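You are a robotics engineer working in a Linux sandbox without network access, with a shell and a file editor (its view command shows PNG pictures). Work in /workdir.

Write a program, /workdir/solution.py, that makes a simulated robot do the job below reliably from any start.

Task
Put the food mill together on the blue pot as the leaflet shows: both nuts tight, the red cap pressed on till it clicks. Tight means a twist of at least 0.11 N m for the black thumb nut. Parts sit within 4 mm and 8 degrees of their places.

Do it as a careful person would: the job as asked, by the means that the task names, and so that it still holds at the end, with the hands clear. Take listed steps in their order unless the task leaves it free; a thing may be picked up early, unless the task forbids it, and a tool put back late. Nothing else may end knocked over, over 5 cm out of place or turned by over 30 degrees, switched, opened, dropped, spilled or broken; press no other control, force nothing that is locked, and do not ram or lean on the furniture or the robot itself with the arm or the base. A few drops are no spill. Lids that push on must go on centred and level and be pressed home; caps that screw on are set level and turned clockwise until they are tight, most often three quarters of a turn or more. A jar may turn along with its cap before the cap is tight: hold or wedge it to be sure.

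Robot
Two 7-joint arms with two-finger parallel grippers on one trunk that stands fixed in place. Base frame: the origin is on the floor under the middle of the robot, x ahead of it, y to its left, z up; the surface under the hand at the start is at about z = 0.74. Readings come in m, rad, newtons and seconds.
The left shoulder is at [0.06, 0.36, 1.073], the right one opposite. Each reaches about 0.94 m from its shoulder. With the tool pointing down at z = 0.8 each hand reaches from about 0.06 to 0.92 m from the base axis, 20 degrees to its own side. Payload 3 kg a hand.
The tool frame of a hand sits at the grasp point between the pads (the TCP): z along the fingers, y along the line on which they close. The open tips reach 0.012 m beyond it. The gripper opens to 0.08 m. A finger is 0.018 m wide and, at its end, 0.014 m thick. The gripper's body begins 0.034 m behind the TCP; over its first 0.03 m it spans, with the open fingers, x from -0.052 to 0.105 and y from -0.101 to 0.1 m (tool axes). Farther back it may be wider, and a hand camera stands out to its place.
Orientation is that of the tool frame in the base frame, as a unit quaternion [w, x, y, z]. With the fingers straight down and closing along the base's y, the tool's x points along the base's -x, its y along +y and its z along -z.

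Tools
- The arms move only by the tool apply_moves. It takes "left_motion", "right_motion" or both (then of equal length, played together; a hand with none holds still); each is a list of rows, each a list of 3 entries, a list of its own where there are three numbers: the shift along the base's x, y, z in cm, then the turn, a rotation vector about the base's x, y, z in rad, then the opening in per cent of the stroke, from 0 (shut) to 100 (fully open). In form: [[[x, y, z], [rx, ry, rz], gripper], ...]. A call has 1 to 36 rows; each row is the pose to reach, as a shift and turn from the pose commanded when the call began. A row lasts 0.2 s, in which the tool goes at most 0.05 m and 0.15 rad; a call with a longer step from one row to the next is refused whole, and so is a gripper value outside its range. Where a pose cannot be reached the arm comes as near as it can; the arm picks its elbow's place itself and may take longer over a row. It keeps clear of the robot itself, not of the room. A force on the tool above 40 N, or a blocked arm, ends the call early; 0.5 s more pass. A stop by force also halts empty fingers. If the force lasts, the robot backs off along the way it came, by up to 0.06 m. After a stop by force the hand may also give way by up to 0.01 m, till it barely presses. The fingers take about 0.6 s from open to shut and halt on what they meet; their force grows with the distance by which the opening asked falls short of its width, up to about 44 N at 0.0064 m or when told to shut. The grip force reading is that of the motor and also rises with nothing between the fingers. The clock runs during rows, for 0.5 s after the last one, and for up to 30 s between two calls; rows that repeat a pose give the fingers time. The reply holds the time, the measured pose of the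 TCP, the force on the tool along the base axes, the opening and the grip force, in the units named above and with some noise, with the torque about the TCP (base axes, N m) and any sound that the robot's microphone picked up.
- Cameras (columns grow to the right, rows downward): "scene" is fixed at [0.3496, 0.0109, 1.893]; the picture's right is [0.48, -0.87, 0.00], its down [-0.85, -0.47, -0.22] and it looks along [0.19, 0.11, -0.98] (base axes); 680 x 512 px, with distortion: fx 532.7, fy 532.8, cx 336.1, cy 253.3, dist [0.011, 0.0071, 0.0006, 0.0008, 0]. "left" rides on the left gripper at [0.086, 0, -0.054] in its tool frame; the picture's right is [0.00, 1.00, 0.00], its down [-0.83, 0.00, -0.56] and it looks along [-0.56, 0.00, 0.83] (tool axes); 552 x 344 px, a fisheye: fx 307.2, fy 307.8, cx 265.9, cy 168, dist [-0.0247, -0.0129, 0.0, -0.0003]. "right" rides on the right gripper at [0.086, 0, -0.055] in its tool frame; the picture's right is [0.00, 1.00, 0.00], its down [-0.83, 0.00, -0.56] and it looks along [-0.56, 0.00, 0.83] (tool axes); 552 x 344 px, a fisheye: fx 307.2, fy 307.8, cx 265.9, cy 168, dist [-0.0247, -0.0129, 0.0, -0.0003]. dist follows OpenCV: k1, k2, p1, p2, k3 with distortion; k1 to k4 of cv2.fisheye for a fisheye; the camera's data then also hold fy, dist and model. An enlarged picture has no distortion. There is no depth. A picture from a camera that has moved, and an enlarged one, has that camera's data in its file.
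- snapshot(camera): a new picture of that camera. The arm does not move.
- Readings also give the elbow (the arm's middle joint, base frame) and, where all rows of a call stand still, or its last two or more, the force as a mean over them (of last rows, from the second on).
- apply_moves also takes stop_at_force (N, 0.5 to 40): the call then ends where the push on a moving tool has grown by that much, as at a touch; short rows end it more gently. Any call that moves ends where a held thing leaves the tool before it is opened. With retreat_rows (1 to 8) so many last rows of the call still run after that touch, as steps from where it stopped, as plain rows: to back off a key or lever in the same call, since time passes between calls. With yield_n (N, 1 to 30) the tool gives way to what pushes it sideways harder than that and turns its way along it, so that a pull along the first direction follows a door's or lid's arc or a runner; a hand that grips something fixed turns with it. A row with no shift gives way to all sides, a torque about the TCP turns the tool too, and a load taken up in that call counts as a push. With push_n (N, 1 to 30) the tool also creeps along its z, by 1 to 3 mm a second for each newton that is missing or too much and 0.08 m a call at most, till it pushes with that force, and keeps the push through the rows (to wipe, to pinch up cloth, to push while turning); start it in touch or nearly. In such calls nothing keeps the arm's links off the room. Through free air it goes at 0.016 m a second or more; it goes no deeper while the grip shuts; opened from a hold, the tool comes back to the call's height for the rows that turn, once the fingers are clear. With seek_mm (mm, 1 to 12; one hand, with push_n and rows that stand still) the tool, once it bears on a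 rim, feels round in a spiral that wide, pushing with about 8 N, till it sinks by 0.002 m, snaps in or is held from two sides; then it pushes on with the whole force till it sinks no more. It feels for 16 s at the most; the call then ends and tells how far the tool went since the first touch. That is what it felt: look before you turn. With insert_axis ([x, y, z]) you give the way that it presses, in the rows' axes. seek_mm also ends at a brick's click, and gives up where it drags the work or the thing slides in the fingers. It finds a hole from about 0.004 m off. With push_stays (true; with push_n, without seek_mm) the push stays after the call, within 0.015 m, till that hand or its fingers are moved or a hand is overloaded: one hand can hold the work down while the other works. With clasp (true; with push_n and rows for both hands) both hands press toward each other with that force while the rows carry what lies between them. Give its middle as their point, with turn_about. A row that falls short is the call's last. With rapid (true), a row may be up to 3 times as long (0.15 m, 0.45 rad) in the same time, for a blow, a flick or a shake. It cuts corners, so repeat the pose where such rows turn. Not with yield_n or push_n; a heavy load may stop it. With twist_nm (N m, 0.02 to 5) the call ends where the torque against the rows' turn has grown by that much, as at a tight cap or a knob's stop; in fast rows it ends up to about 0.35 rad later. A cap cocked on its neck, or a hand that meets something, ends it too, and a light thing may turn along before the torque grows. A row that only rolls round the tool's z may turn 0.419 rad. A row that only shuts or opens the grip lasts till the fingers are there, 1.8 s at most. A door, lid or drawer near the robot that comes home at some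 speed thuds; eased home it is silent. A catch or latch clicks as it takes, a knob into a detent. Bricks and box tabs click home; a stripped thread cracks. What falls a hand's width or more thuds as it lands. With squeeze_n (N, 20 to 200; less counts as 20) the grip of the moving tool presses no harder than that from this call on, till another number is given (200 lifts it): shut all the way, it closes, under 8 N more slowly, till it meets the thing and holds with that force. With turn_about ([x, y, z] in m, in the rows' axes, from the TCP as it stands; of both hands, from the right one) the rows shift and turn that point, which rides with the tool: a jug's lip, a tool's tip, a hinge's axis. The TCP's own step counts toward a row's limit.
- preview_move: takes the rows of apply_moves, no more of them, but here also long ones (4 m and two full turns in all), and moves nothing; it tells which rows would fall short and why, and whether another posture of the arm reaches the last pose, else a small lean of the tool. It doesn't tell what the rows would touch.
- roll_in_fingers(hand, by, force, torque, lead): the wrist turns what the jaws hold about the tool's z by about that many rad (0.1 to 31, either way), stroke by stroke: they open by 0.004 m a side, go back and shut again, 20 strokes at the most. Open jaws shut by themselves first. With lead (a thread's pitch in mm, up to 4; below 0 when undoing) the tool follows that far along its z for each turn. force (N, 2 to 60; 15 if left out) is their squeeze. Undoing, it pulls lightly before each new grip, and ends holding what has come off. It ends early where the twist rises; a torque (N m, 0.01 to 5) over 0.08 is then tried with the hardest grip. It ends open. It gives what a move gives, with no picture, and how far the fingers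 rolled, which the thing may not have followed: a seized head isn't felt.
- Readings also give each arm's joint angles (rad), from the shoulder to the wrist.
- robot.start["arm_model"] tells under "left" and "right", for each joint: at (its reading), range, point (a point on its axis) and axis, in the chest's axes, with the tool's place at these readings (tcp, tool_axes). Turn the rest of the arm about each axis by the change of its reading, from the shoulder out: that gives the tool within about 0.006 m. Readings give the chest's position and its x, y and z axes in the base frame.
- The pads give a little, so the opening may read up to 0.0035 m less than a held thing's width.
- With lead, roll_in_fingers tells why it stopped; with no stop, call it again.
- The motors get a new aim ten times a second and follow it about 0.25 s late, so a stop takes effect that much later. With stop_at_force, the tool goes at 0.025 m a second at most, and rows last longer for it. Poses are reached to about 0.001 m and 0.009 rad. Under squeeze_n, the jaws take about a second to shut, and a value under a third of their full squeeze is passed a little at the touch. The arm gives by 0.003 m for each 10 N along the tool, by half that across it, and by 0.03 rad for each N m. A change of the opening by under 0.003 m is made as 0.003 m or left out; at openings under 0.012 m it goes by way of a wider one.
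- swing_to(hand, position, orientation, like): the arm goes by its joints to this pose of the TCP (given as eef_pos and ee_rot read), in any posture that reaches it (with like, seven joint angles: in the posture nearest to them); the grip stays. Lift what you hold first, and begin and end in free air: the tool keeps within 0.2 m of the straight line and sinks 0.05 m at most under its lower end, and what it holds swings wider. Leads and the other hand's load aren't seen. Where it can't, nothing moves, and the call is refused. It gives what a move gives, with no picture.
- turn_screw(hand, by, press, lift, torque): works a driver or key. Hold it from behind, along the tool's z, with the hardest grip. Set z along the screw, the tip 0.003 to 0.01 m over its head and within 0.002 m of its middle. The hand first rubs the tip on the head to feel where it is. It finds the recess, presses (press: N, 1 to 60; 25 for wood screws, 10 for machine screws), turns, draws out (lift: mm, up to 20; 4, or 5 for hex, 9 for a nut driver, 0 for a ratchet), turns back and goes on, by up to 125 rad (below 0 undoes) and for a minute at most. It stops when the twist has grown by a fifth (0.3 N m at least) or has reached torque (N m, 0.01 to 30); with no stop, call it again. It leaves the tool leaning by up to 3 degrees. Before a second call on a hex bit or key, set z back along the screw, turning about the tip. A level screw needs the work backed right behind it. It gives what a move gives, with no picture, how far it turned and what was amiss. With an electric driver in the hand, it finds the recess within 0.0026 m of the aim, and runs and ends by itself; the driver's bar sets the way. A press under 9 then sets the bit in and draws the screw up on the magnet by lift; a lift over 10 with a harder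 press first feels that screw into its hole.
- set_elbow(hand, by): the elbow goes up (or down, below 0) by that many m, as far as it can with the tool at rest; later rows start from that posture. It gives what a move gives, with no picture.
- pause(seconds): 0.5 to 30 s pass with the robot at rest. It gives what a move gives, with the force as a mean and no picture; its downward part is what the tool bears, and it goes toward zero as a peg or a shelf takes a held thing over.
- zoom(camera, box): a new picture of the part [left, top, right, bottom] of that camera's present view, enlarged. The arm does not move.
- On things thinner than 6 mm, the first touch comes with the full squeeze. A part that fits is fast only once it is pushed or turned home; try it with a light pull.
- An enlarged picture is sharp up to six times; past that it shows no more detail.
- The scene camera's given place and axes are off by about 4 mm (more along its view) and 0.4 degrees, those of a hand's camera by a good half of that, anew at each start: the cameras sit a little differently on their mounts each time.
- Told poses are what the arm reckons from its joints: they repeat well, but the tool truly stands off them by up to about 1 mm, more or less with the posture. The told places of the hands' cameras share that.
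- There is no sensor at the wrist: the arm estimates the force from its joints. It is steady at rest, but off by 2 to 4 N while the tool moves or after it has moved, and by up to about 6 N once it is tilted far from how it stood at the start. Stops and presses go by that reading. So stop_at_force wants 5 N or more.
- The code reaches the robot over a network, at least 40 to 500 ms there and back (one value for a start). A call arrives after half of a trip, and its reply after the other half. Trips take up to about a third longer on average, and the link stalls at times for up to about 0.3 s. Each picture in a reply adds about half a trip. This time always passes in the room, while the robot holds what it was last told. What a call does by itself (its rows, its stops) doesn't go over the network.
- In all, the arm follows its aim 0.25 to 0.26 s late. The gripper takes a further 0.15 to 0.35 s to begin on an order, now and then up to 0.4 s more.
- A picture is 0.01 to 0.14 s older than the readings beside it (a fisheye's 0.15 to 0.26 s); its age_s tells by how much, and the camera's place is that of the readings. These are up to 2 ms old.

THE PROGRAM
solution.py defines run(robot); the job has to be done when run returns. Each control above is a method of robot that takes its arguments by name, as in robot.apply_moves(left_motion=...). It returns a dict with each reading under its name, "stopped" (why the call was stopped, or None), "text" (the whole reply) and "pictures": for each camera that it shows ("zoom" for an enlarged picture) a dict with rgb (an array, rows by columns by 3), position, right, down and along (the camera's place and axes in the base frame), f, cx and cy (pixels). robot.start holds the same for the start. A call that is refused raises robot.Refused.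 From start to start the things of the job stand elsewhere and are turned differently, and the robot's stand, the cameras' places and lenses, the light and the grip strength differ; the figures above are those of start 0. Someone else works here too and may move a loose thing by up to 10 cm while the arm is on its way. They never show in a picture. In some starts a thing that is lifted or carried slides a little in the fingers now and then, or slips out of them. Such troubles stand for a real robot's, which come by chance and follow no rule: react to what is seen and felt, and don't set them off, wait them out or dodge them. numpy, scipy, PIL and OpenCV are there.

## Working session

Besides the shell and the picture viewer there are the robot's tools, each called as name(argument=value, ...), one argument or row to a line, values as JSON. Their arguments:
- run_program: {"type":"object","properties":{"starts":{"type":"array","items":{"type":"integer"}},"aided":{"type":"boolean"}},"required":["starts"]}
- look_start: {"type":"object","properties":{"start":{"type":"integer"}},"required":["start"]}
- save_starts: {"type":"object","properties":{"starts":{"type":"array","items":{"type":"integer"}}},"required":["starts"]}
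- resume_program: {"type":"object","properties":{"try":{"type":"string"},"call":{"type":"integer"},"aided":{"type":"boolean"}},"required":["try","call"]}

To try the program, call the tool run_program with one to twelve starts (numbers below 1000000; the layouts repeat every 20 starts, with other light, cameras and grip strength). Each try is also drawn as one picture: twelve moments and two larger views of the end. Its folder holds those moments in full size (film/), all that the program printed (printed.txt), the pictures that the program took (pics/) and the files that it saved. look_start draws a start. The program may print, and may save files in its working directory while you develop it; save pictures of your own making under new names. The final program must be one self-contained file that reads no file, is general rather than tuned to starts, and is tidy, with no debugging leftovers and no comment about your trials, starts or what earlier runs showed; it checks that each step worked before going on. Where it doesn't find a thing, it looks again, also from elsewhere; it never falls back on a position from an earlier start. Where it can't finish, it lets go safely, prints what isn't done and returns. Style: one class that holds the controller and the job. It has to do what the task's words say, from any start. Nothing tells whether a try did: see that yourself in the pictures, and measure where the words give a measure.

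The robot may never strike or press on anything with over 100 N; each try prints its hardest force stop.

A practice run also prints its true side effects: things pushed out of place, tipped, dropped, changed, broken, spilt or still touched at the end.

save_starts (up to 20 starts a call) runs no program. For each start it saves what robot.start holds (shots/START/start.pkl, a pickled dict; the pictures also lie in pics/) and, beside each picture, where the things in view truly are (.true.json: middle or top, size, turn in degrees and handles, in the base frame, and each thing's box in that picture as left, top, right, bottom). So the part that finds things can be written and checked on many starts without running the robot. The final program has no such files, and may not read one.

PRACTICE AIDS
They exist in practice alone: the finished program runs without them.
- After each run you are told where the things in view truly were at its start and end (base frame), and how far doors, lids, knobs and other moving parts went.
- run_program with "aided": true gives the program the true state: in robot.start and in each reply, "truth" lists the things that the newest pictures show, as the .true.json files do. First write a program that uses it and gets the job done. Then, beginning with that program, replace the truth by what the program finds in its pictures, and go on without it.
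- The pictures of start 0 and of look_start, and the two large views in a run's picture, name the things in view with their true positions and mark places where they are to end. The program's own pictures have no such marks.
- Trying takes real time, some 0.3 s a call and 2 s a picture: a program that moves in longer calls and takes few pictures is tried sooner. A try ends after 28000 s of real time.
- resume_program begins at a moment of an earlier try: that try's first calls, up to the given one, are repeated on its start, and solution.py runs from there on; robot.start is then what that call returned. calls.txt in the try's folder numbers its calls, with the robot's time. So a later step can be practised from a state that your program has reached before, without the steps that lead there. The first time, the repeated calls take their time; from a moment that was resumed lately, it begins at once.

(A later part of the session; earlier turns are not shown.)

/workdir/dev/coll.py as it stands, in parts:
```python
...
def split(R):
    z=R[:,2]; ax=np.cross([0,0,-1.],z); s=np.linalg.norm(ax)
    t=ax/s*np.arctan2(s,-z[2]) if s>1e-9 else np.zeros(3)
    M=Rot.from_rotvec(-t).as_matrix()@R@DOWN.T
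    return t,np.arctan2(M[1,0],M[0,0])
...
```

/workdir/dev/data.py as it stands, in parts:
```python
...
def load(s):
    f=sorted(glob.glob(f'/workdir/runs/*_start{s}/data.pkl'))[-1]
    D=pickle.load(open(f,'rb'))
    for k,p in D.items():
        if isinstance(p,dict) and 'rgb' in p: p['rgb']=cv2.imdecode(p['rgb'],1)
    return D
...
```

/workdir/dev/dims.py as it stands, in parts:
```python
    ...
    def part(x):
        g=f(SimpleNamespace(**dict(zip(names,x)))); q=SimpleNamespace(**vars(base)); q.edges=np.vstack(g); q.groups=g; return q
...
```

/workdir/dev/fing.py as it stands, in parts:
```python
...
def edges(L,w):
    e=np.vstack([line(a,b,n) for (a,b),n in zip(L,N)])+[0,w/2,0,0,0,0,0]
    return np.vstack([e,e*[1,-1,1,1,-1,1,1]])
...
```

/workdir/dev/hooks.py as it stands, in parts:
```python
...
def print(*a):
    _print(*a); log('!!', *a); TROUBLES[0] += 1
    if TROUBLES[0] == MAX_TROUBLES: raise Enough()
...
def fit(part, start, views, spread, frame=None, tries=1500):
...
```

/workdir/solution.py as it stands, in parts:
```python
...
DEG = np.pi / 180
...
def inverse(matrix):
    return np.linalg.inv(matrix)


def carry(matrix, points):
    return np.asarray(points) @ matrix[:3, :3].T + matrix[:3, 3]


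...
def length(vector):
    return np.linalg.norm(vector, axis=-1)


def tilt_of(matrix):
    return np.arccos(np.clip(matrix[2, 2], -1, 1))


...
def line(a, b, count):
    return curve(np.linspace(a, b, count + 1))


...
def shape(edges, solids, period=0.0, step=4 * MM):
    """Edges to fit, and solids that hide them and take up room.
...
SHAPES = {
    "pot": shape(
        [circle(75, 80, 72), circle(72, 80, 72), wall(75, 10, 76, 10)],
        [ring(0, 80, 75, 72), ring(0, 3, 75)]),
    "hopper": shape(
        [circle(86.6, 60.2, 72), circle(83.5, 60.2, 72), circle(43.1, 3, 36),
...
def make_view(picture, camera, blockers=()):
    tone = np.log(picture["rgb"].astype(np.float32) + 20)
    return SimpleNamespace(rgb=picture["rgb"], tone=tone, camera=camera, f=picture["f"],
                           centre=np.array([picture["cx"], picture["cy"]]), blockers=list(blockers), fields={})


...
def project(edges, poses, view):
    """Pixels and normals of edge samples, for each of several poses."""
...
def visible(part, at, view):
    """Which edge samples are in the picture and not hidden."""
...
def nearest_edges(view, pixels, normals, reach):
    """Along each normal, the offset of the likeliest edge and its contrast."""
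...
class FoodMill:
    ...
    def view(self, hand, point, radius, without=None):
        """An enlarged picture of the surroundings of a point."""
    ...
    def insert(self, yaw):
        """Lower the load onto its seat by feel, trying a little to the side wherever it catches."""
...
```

View /workdir/pics/m.png

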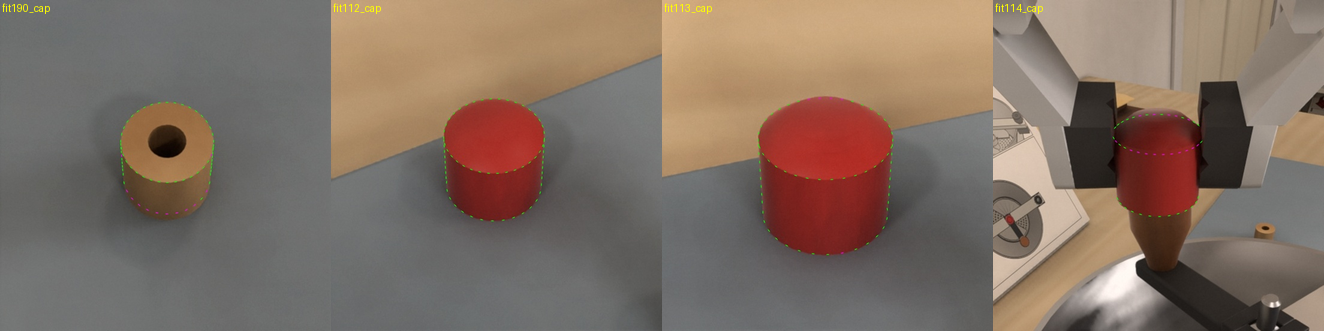

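```bash
cd /workdir && cat > build.sh <<'EOF'
#!/bin/bash
# ./build.sh -> final; ./build.sh dev [extra.py] -> with logging hooks; ./build.sh lib -> only dev/lib.py
cd /workdir
cat src/*.py > dev/lib.py
if [ "$1" = lib ]; then python3 -m py_compile dev/lib.py; exit; fi
if [ "$1" = dev ]; then cat src/*.py dev/hooks.py $2 > solution.py; else cat src/*.py > solution.py; fi
python3 -m py_compile solution.py && wc -l solution.py
EOF
./build.sh lib; cat > dev/fits.py <<'EOF'
import pickle,glob,cv2,numpy as np,sys,re
sys.path.insert(0,'/workdir/dev')
from lib import *
np.set_printoptions(precision=1,suppress=True,linewidth=200)
def load_fit(f):
    d=pickle.load(open(f,'rb'))
    d['views']=[make_view(dict(rgb=cv2.imdecode(v['jpg'],1),f=v['f'],cx=v['centre'][0],cy=v['centre'][1]),v['camera'],v['blockers']) for v in d['views']]
    d['part']=SHAPES.get(d['kind']); return d
def err(d,at):
    if not d['truth']: return np.full(3,np.nan),None
    mid=carry(at,d['part'].middle); t=min(d['truth'],key=lambda t:length(mid-t['centre'])); return (mid-t['centre'])*1000,t
def overlay(part, at, view):
    im = view.rgb.copy(); im = (im * min(3.0, max(1.0, 110 / max(np.median(im), 1)))).clip(0, 255).astype(np.uint8); vis = visible(part, at, view)
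    if vis.sum() < 1: return im
    px, n = project(part.edges[vis], at[None], view); off, c = nearest_edges(view, px[0], n[0], 2.5)
    for p, nn, o, cc in zip(px[0], n[0], off, c):
        t = nn[::-1] * [1, -1] * 2.0
        cv2.line(im, tuple(((p - t) * 16).astype(int)), tuple(((p + t) * 16).astype(int)), (0, 255, 0) if abs(o) < 1.3 and cc > 0.03 else (255, 0, 255), 1, cv2.LINE_AA, 4)
    return np.ascontiguousarray(im[::-1, ::-1, ::-1])
EOF
cat > /tmp/a.py <<'EOF'
import sys; sys.path.insert(0,'/workdir/dev')
from fits import *
for k in ('cap','nut','sleeve'):
  for f in sorted(glob.glob(f'/workdir/runs/018_start*/fit*_{k}.pkl')):
    d=pickle.load(open(f,'rb'))
    if d['q']<0.7: continue
    d=load_fit(f); v=d['views'][0]; rgb=v.rgb; part=d['part']
    p=carry(inverse(v.camera),carry(d['at'],part.middle)); mid=p[:2]/p[2]*v.f+v.centre; size=0.01/p[2]*v.f
    r,c=np.indices(rgb.shape[:2]); rad=np.hypot(c-mid[0],r-mid[1])/size
    own=np.median(rgb[rad<0.8],0)+1; ar=np.median(rgb[rad>1.7],0)
    e=length(err(d,d['at'])[0])
    if k=='cap' or e>5: print(f[14:],'%.2f'%d['q'],own,ar,'%.2f'%(own[0]*own[2]/own[1]**2),'%.0f'%e)
print()
for f in sorted(glob.glob('/workdir/runs/018_start*/fit*.pkl'),key=lambda s:(s.split('_')[-1],s)):
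    d=pickle.load(open(f,'rb'))
    if d['tries']!=6000 or abs(d['spread'][4]-12*DEG)>1e-6: continue
    d=load_fit(f); sp=list(d['spread']); sp[3]=sp[4]=0.4*DEG
    at,q=fit(d['part'],d['start'],d['views'],sp,d['frame'],3000)
    e0,t=err(d,d['at']); e1,_=err(d,at)
    print(f[18:-4],'loose %.2f'%d['q'],e0,'%.1f'%(tilt_of(d['at'])/DEG),'| firm %.2f'%q,e1,'%.1f'%(tilt_of(at)/DEG),'| T',t and t['tilt'])
EOF
python3 /tmp/a.py
```

```text
018_start0/fit116_cap.pkl 0.98 [123.  39.  33.] [129. 121. 103.] 2.67 1
018_start0/fit117_cap.pkl 0.97 [131.  41.  35.] [103. 101.  93.] 2.73 1
018_start0/fit118_cap.pkl 0.91 [98. 28. 23.] [149. 142. 127.] 2.88 1
018_start0/fit121_cap.pkl 0.95 [88. 25. 21.] [137. 133. 122.] 2.96 0
018_start0/fit123_cap.pkl 0.98 [154.  48.  41.] [81. 78. 74.] 2.74 1
018_start4/fit089_cap.pkl 0.97 [192.  66.  58.] [136. 144. 145.] 2.56 1
018_start4/fit090_cap.pkl 1.00 [151.  47.  42.] [104. 112. 115.] 2.87 0
018_start4/fit091_cap.pkl 0.85 [103.  33.  27.] [141. 141. 123.] 2.55 1
018_start4/fit094_cap.pkl 0.90 [100.  31.  27.] [142. 142. 129.] 2.81 1
018_start4/fit096_cap.pkl 0.97 [168.  54.  48.] [89. 87. 85.] 2.77 1
018_start5/fit112_cap.pkl 1.00 [153.  46.  39.] [103. 105.  99.] 2.82 0
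018_start5/fit113_cap.pkl 0.93 [141.  39.  33.] [97. 98. 93.] 3.06 0
018_start5/fit124_cap.pkl 0.85 [143. 102.  66.] [104. 105. 105.] 0.91 298
018_start5/fit135_cap.pkl 0.79 [158. 113.  72.] [110. 112. 112.] 0.89 299
018_start5/fit179_cap.pkl 0.84 [136.  97.  62.] [ 99. 101. 101.] 0.90 298
018_start5/fit190_cap.pkl 0.82 [144. 103.  65.] [100. 102. 102.] 0.88 299

start0/fit045_bar loose 1.00 [ 0.9 -1.  -0.6] 0.2 | firm 0.99 [ 1.  -0.7 -0.7] 0.2 | T 0
start0/fit050_bar loose 0.98 [ 1.5 -0.7 -1.4] 0.2 | firm 0.98 [ 1.4 -0.7 -1.4] 0.1 | T 0
start0/fit055_bar loose 1.00 [ 1.1 -1.1 -0.9] 0.2 | firm 1.00 [ 1.3 -0.8 -1. ] 0.2 | T 0
start0/fit060_bar loose 0.98 [ 1.2 -0.4 -1. ] 0.3 | firm 0.98 [ 1.  -0.7 -0.8] 0.2 | T 1
start0/fit065_bar loose 0.98 [ 1.7 -0.5 -0.9] 0.3 | firm 0.98 [ 1.5 -0.7 -0.8] 0.3 | T 0
start0/fit070_bar loose 0.98 [ 1.5  0.4 -1. ] 0.2 | firm 0.98 [ 1.3  0.1 -0.8] 0.3 | T 0
start4/fit048_bar loose 0.95 [-0.3  0.3 -0.3] 0.3 | firm 0.94 [-0.3  0.3 -0.3] 0.2 | T 0
start4/fit053_bar loose 0.96 [ 0.2  0.1 -0.6] 0.1 | firm 0.96 [ 0.2  0.1 -0.6] 0.1 | T 0
start5/fit040_bar loose 0.93 [-0.7 -0.2 -0.5] 0.4 | firm 0.94 [-0.6 -0.2 -0.5] 0.5 | T 1
start5/fit045_bar loose 0.96 [-0.3 -0.4 -0.4] 0.4 | firm 0.95 [-0.2 -0.4 -0.4] 0.2 | T 0
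start5/fit050_bar loose 0.82 [-2.2 -4.6 -1.1] 0.4 | firm 0.94 [-0.3 -0.1 -0.6] 0.4 | T 0
start5/fit055_bar loose 0.98 [ 0.  -0.6 -0.5] 0.5 | firm 0.96 [ 0.  -0.6 -0.5] 0.3 | T 0
start5/fit060_bar loose 0.93 [ 0.1 -0.1  0.1] 0.3 | firm 0.93 [-0.1 -0.4  0. ] 0.2 | T 0
start5/fit065_bar loose 0.97 [ 0.  -0.4 -0.1] 0.3 | firm 0.94 [ 0.1 -0.4 -0.1] 0.3 | T 0
start6/fit042_bar loose 0.98 [-0.5 -0.4 -0.3] 0.7 | firm 0.96 [-0.3 -0.2 -0.1] 0.6 | T 0
start6/fit047_bar loose 0.96 [-0.7  0.2 -0.2] 0.1 | firm 0.96 [-0.7  0.2 -0.2] 0.2 | T 0
start7/fit045_bar loose 0.70 [ 0.2  0.5 -0.5] 3.3 | firm 0.64 [ 0.4  0.8 -1.2] 0.4 | T 3
start7/fit050_bar loose 0.76 [-0.3  0.1 -0.5] 0.3 | firm 0.70 [-0.4  0.1 -0.4] 0.1 | T 0
start0/fit118_cap loose 0.91 [-0.5 -0.5 -0.1] 0.5 | firm 0.91 [-0.5 -0.6 -0.2] 0.2 | T 0
start0/fit121_cap loose 0.95 [-0.1  0.1  0.4] 0.2 | firm 0.95 [-0.1  0.1  0.4] 0.2 | T 1
start4/fit091_cap loose 0.85 [-0.1  0.9  0.5] 0.6 | firm 0.80 [-0.1  0.9  0.4] 0.4 | T 0
start4/fit094_cap loose 0.90 [-0.   0.8  0.2] 0.2 | firm 0.83 [-0.   0.8  0.2] 0.1 | T 0
start5/fit114_cap loose 0.60 [-0.1  0.1  0.2] 3.3 | firm 0.86 [-0.5  1.2  0.9] 0.2 | T 0
start5/fit117_cap loose 0.57 [-0.4 -0.  -0.7] 1.8 | firm 0.64 [-0.7  0.3 -0.4] 0.2 | T 3
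start0/fit110_crank loose 0.77 [ 0.7 -0.1 -1.8] 2.0 | firm 0.89 [ 1.3 -0.3 -0.6] 0.3 | T 0
start0/fit113_crank loose 0.83 [-0.2 -0.5 -2.4] 1.5 | firm 0.84 [ 0.1 -0.3 -1.7] 0.2 | T 2
start4/fit083_crank loose 0.77 [ 2.  -0.8 -1.8] 1.5 | firm 0.93 [-0.1  0.4 -0.2] 0.4 | T 0
start4/fit086_crank loose 0.77 [ 1.6 -1.5 -2.4] 0.9 | firm 0.72 [ 0.5 -0.6 -1.4] 0.2 | T 1
start5/fit106_crank loose 0.72 [ 1.7 -0.2 -1.1] 1.1 | firm 0.72 [ 2.2 -0.7 -1.4] 0.3 | T 0
start5/fit109_crank loose 0.67 [ 0.6 -0.6 -1.5] 3.1 | firm 0.78 [-0.6  0.2  0.7] 0.1 | T 1
start7/fit078_crank loose 0.81 [ 0.1  0.4 -2.2] 3.4 | firm 0.88 [ 1.3 -0.8  0.4] 0.2 | T 0
start7/fit081_crank loose 0.68 [-0.6 -0.1 -1.9] 0.6 | firm 0.77 [-0.7 -0.  -2.2] 0.1 | T 3
start7/fit086_crank loose 0.61 [ 0.3  0.8 -3.9] 7.9 | firm 0.83 [ 1.3 -0.6  0.6] 0.4 | T 0
start7/fit089_crank loose 0.86 [-0.9  1.  -2.1] 5.6 | firm 0.66 [-0.2  0.6 -3.3] 0.3 | T 9
start7/fit094_crank loose 0.59 [ 0.7 -0.  -3.1] 7.3 | firm 0.82 [ 1.3 -0.6  0.2] 0.0 | T 0
start7/fit097_crank loose 0.93 [-0.3  0.7 -2.6] 3.8 | firm 0.58 [-0.2  0.7 -4.4] 0.5 | T 7
start7/fit102_crank loose 0.85 [-0.2  0.7 -2.1] 3.1 | firm 0.83 [ 1.5 -0.5  0.9] 0.2 | T 0
start7/fit105_crank loose 0.68 [-1.3  1.  -2.4] 1.1 | firm 0.85 [ 0.1  0.3 -1.7] 0.3 | T 3
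start7/fit110_crank loose 0.76 [ 0.3 -0.3 -3.7] 8.8 | firm 0.79 [ 0.8 -0.6  0.1] 0.1 | T 1
start7/fit113_crank loose 0.82 [-0.4 -0.  -2. ] 5.7 | firm 0.54 [-1.3  0.5 -4.7] 0.2 | T 8
start7/fit118_crank loose 0.72 [ 0.8 -0.6 -1.6] 3.8 | firm 0.81 [ 1.3 -0.9  0.5] 0.2 | T 1
start7/fit121_crank loose 0.89 [-0.3 -0.2 -2.1] 1.0 | firm 0.82 [-0.  -0.5 -2.1] 0.1 | T 4
start7/fit126_crank loose 0.82 [-0.6  0.5 -2.7] 3.0 | firm 0.85 [ 0.6 -0.6 -0.3] 0.5 | T 0
start7/fit129_crank loose 0.89 [ 0.1  0.4 -2.9] 0.9 | firm 0.83 [-1.6  1.4 -3.8] 0.4 | T 3
start7/fit134_crank loose 0.70 [ 0.   0.3 -2.3] 4.0 | firm 0.69 [ 0.2  0.5 -0.7] 0.2 | T 1
start7/fit137_crank loose 0.79 [-0.5  0.3 -1.5] 1.4 | firm 0.86 [ 0.   0.1 -1.7] 0.1 | T 4
start7/fit142_crank loose 0.66 [-0.9  0.6 -2.8] 4.8 | firm 0.86 [ 0.6 -0.6  0.6] 0.3 | T 1
start7/fit145_crank loose 0.85 [ 0.1 -0.8 -0.6] 3.5 | firm 0.76 [-0.  -0.2 -2.2] 0.5 | T 5
start7/fit150_crank loose 0.82 [ 0.   0.7 -2.1] 3.6 | firm 0.69 [-1.1  1.6 -1.8] 0.5 | T 0
start7/fit153_crank loose 0.88 [-0.4  0.4 -2.3] 0.6 | firm 0.86 [-0.5  0.4 -2.4] 0.3 | T 3
start7/fit158_crank loose 0.86 [-0.2 -0.2 -2.5] 3.3 | firm 0.74 [-0.  -0.6 -0.7] 0.2 | T 0
start7/fit161_crank loose 0.72 [-0.3  0.5 -2.2] 0.3 | firm 0.79 [-0.2  0.4 -2.1] 0.2 | T 3
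start7/fit166_crank loose 0.77 [ 0.9  0.  -2.3] 4.9 | firm 0.83 [ 0.8 -0.3  0. ] 0.1 | T 0
start7/fit169_crank loose 0.80 [-0.7  0.3 -1.1] 2.9 | firm 0.77 [-0.8  0.9 -2.6] 0.2 | T 5
start7/fit174_crank loose 0.56 [-0.7  1.1 -2.8] 4.3 | firm 0.82 [ 1.1 -0.1  0.6] 0.4 | T 1
start7/fit177_crank loose 0.85 [-1.   0.6 -2.3] 1.2 | firm 0.88 [-0.6  0.5 -2.3] 0.3 | T 4
start7/fit182_crank loose 0.81 [-0.4  0.2 -2.3] 3.2 | firm 0.82 [ 1.4 -0.9  0.6] 0.1 | T 0
start7/fit185_crank loose 0.88 [ 0.4 -0.2 -2.1] 1.0 | firm 0.81 [ 0.   0.2 -2.4] 0.2 | T 3
start7/fit190_crank loose 0.86 [ 0.5  0.3 -2.4] 3.5 | firm 0.88 [ 1.7 -0.3  0.1] 0.2 | T 0
start7/fit193_crank loose 0.72 [-2.1  1.1 -2.7] 1.4 | firm 0.92 [ 0.1 -0.  -1.7] 0.3 | T 4
start7/fit198_crank loose 0.84 [-0.4 -0.1 -3. ] 4.1 | firm 0.82 [ 1.  -0.8 -0. ] 0.3 | T 1
start7/fit201_crank loose 0.78 [-1.5  1.  -3.5] 1.4 | firm 0.89 [ 0.1  0.3 -2.9] 0.3 | T 4
start7/fit206_crank loose 0.78 [-2.2  0.2 -3.9] 3.7 | firm 0.88 [ 0.4 -1.  -0. ] 0.4 | T 0
start7/fit209_crank loose 0.84 [-0.7  0.2 -2.5] 1.4 | firm 0.75 [-0.7 -0.1 -2.6] 0.2 | T 4
start7/fit214_crank loose 0.81 [-0.4 -0.  -3. ] 3.5 | firm 0.67 [-0.6  0.2 -1.8] 0.2 | T 0
start7/fit217_crank loose 0.86 [-0.5  0.2 -2.5] 0.7 | firm 0.82 [-0.5  0.3 -2.3] 0.3 | T 4
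start0/fit015_disc loose 0.93 [ 1.3  0.5 -0.4] 0.4 | firm 0.99 [ 1.2 -0.4  0.1] 0.2 | T 0
start0/fit018_disc loose 0.98 [ 0.6 -1.2 -0.3] 0.2 | firm 0.98 [ 0.6 -1.2 -0.3] 0.2 | T 0
start1/fit017_disc loose 0.94 [ 0.6 -0.4 -0. ] 0.4 | firm 0.91 [ 0.6 -0.4 -0. ] 0.4 | T 0
start1/fit020_disc loose 0.97 [ 0.7  0.1 -0.2] 0.3 | firm 0.98 [ 0.7  0.1 -0.2] 0.2 | T 0
start4/fit020_disc loose 0.72 [ 0.1 -0.3 -0.4] 0.7 | firm 0.88 [ 0.6 -0.5 -0.9] 0.3 | T 0
start4/fit023_disc loose 0.97 [ 0.2 -0.1  0.1] 0.6 | firm 0.98 [ 0.2 -0.1  0.1] 0.5 | T 1
start5/fit016_disc loose 0.50 [ 1.1 -1.9 -1.8] 1.1 | firm 0.89 [-0.1 -0.1 -0.3] 0.5 | T 1
start5/fit019_disc loose 0.91 [ 0.2  0.1 -0.2] 0.8 | firm 0.91 [ 0.1  0.1 -0.2] 0.7 | T 1
start6/fit016_disc loose 0.97 [-1.   1.2  0.5] 0.2 | firm 0.97 [-1.   1.2  0.5] 0.2 | T 0
start6/fit019_disc loose 0.96 [-0.7  0.7 -0.3] 0.1 | firm 0.95 [-0.7  0.7 -0.3] 0.1 | T 0
start7/fit014_disc loose 0.86 [ 0.4  1.6 -1.2] 0.3 | firm 0.95 [ 0.4  0.7 -0.5] 0.3 | T 0
start7/fit017_disc loose 0.46 [ 1.   2.5 -2.4] 1.2 | firm 0.94 [ 0.6 -0.3 -0.3] 0.1 | T 0
start7/fit020_disc loose 0.75 [-0.1  0.2 -0.6] 0.3 | firm 0.95 [ 0.3 -0.3 -0.3] 0.1 | T 0
start7/fit023_disc loose 0.91 [-0.3 -0.4  0.2] 0.4 | firm 0.90 [-0.3 -0.4  0.2] 0.4 | T 0
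start0/fit006_hopper loose 0.82 [ 0.8 -0.3 -1.2] 1.8 | firm 0.81 [ 0.4 -0.2 -1. ] 1.6 | T 2
start0/fit009_hopper loose 0.89 [ 1.  -0.2 -1.8] 0.2 | firm 0.89 [ 1.1 -0.2 -1.8] 0.2 | T 0
start1/fit006_hopper loose 0.82 [ 2.5  0.8 -1.4] 1.7 | firm 0.86 [ 1.   0.1 -0.7] 1.4 | T 2
start1/fit009_hopper loose 0.84 [ 1.2 -0.3 -0.4] 0.6 | firm 0.89 [ 1.2 -0.3 -0.6] 0.5 | T 0
start4/fit006_hopper loose 0.71 [-0.8  0.1 -0.3] 1.7 | firm 0.85 [-0.6 -0.5 -0.6] 1.5 | T 1
start4/fit009_hopper loose 0.87 [-1.  -0.9 -0.8] 0.5 | firm 0.85 [-1.  -0.9 -0.8] 0.5 | T 0
start5/fit006_hopper loose 0.86 [ 1.2  0.4 -0.3] 1.6 | firm 0.86 [ 0.9  0.4 -0.2] 1.5 | T 2
start5/fit009_hopper loose 0.93 [ 1.1  0.7 -1.1] 0.2 | firm 0.92 [ 1.1  0.7 -1.1] 0.2 | T 0
start6/fit006_hopper loose 0.86 [ 0.  -1.4  0.3] 1.5 | firm 0.84 [ 0.  -1.3  0.3] 1.4 | T 1
start6/fit009_hopper loose 0.85 [-0.9 -0.8 -0.7] 0.3 | firm 0.85 [-0.9 -0.8 -0.7] 0.3 | T 0
start7/fit006_hopper loose 0.86 [-0.8 -1.7 -0.5] 1.5 | firm 0.65 [-0.9  1.4  0.7] 1.0 | T 2
start7/fit009_hopper loose 0.87 [-0.2 -1.3 -0.3] 0.2 | firm 0.89 [-0.2 -1.2 -0.3] 0.2 | T 0
start0/fit078_nut loose 0.95 [ 0.3 -0.6 -0.6] 0.4 | firm 0.95 [ 0.2 -0.7 -0.7] 0.5 | T 0
start0/fit083_nut loose 0.94 [ 0.3 -0.7 -0.5] 0.3 | firm 0.96 [ 0.3 -0.7 -0.5] 0.2 | T 0
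start0/fit099_nut loose 0.90 [ 0.2 -1.2  0.1] 0.4 | firm 0.84 [ 0.3 -1.7 -0.1] 0.2 | T 0
start0/fit104_nut loose 0.86 [-0.  -1.3 -0.1] 0.1 | firm 0.84 [-0.  -1.3 -0.1] 0.1 | T 0
start4/fit061_nut loose 0.88 [ 0.6  0.2 -0.7] 0.7 | firm 0.90 [ 0.8 -0.1 -0.9] 0.4 | T 0
start4/fit066_nut loose 0.91 [-0.  -0.5 -0.1] 0.3 | firm 0.90 [-0.1 -0.5 -0. ] 0.3 | T 1
start4/fit072_nut loose 0.91 [ 0.2 -0.5 -0.4] 0.2 | firm 0.88 [ 0.3 -0.7 -0.5] 0.3 | T 0
start4/fit077_nut loose 0.93 [ 0.4 -0.3 -0.3] 0.2 | firm 0.91 [ 0.4 -0.2 -0.2] 0.2 | T 0
start5/fit081_nut loose 0.83 [-0.7  0.4 -0.8] 0.3 | firm 0.85 [-0.5  0.2 -0.9] 0.1 | T 0
start5/fit086_nut loose 0.82 [-0.4  0.4 -0.6] 0.2 | firm 0.83 [-0.4  0.4 -0.6] 0.2 | T 1
start5/fit092_nut loose 0.87 [ 0.4 -0.7 -0.2] 0.3 | firm 0.83 [ 0.6 -1.1 -0.5] 0.1 | T 0
start5/fit097_nut loose 0.87 [-0.3  0.  -0. ] 0.3 | firm 0.88 [-0.3  0.  -0. ] 0.3 | T 1
start7/fit056_nut loose 0.88 [ 0.4  0.2 -0.1] 0.7 | firm 0.90 [ 0.6  0.5 -0.2] 0.5 | T 0
start7/fit061_nut loose 0.89 [ 0.4 -0.3 -0.5] 0.3 | firm 0.92 [ 0.3 -0.3 -0.5] 0.3 | T 0
start7/fit067_nut loose 0.93 [ 0.2  0.7 -0.7] 0.3 | firm 0.91 [ 0.2  0.9 -0.8] 0.2 | T 0
start7/fit072_nut loose 0.89 [ 0.1  0.3 -0.8] 0.3 | firm 0.89 [ 0.1  0.4 -0.8] 0.3 | T 1
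start0/fit029_paddle loose 0.99 [-0.8 -0.2 -0.6] 0.3 | firm 0.99 [-0.7 -0.2 -0.7] 0.2 | T 0
start0/fit032_paddle loose 1.00 [-0.6 -0.6 -0.2] 0.1 | firm 1.00 [-0.6 -0.6 -0.2] 0.1 | T 0
start1/fit026_paddle loose 0.97 [ 0.4  0.2 -1.3] 0.4 | firm 0.94 [ 0.3  0.1 -1.4] 0.3 | T 1
start1/fit029_paddle loose 0.97 [ 0.5 -0.1  0.1] 0.1 | firm 0.97 [ 0.5 -0.1  0.1] 0.1 | T 0
start4/fit028_paddle loose 0.91 [ 0.1  0.4 -0. ] 0.3 | firm 0.89 [0.2 0.4 0. ] 0.2 | T 0
start4/fit031_paddle loose 0.98 [0.5 0.  0.4] 0.2 | firm 0.97 [0.5 0.  0.4] 0.2 | T 0
start5/fit024_paddle loose 0.81 [0.2 0.6 0.5] 0.7 | firm 0.90 [0.2 0.6 0.6] 0.3 | T 0
start5/fit027_paddle loose 0.91 [0.1 0.9 0.3] 0.3 | firm 0.89 [0.1 0.8 0.2] 0.2 | T 0
start6/fit026_paddle loose 0.97 [-1.1  0.8  0.2] 0.2 | firm 0.95 [-1.   0.9  0.1] 0.2 | T 0
start6/fit029_paddle loose 0.97 [-1.   0.8  0.3] 0.3 | firm 0.97 [-1.   0.9  0.3] 0.2 | T 0
start7/fit028_paddle loose 0.94 [ 0.1 -1.1 -0.3] 0.4 | firm 0.95 [-0.  -1.1 -0.2] 0.2 | T 0
start7/fit031_paddle loose 0.98 [ 0.5 -0.7  0.1] 0.4 | firm 0.95 [ 0.6 -0.6  0. ] 0.3 | T 0
start0/fit037_sleeve loose 0.97 [-0.4 -0.6 -0.7] 0.3 | firm 0.97 [-0.4 -0.7 -0.7] 0.1 | T 0
start0/fit040_sleeve loose 0.95 [-0.1  0.4 -0. ] 0.4 | firm 0.95 [-0.1  0.4 -0. ] 0.4 | T 1
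start1/fit034_sleeve loose 0.99 [ 0.4  0.4 -0.6] 0.2 | firm 0.94 [ 0.4  0.4 -0.6] 0.2 | T 0
start1/fit037_sleeve loose 0.99 [ 0.5 -0.1  0.2] 0.3 | firm 0.99 [ 0.5 -0.1  0.2] 0.3 | T 0
start4/fit036_sleeve loose 0.97 [-0.3  0.2 -0.2] 0.3 | firm 0.99 [-0.3  0.2 -0.2] 0.4 | T 0
start4/fit040_sleeve loose 0.99 [-0.4 -0.4 -0.6] 0.4 | firm 0.99 [-0.4 -0.4 -0.6] 0.3 | T 0
start4/fit043_sleeve loose 0.99 [-0.7  0.7 -0.1] 0.1 | firm 0.99 [-0.7  0.7 -0.1] 0.1 | T 0
start5/fit032_sleeve loose 0.92 [-0.   0.7 -0. ] 0.1 | firm 0.93 [-0.   0.8 -0. ] 0.1 | T 0
start5/fit035_sleeve loose 0.96 [-0.4  0.3  0.2] 0.1 | firm 0.95 [-0.4  0.3  0.2] 0.1 | T 0
start6/fit034_sleeve loose 0.99 [-1.   0.9  0.4] 0.2 | firm 0.96 [-1.   0.9  0.5] 0.2 | T 0
start6/fit037_sleeve loose 1.00 [-0.3  0.4  0.4] 0.2 | firm 0.99 [-0.3  0.4  0.4] 0.2 | T 0
start7/fit037_sleeve loose 1.00 [-0.1 -0.   0.2] 0.4 | firm 1.00 [-0.1 -0.   0.2] 0.2 | T 1
start7/fit040_sleeve loose 1.00 [ 0.4 -0.9 -0.5] 0.2 | firm 0.99 [ 0.4 -0.9 -0.5] 0.2 | T 0
```

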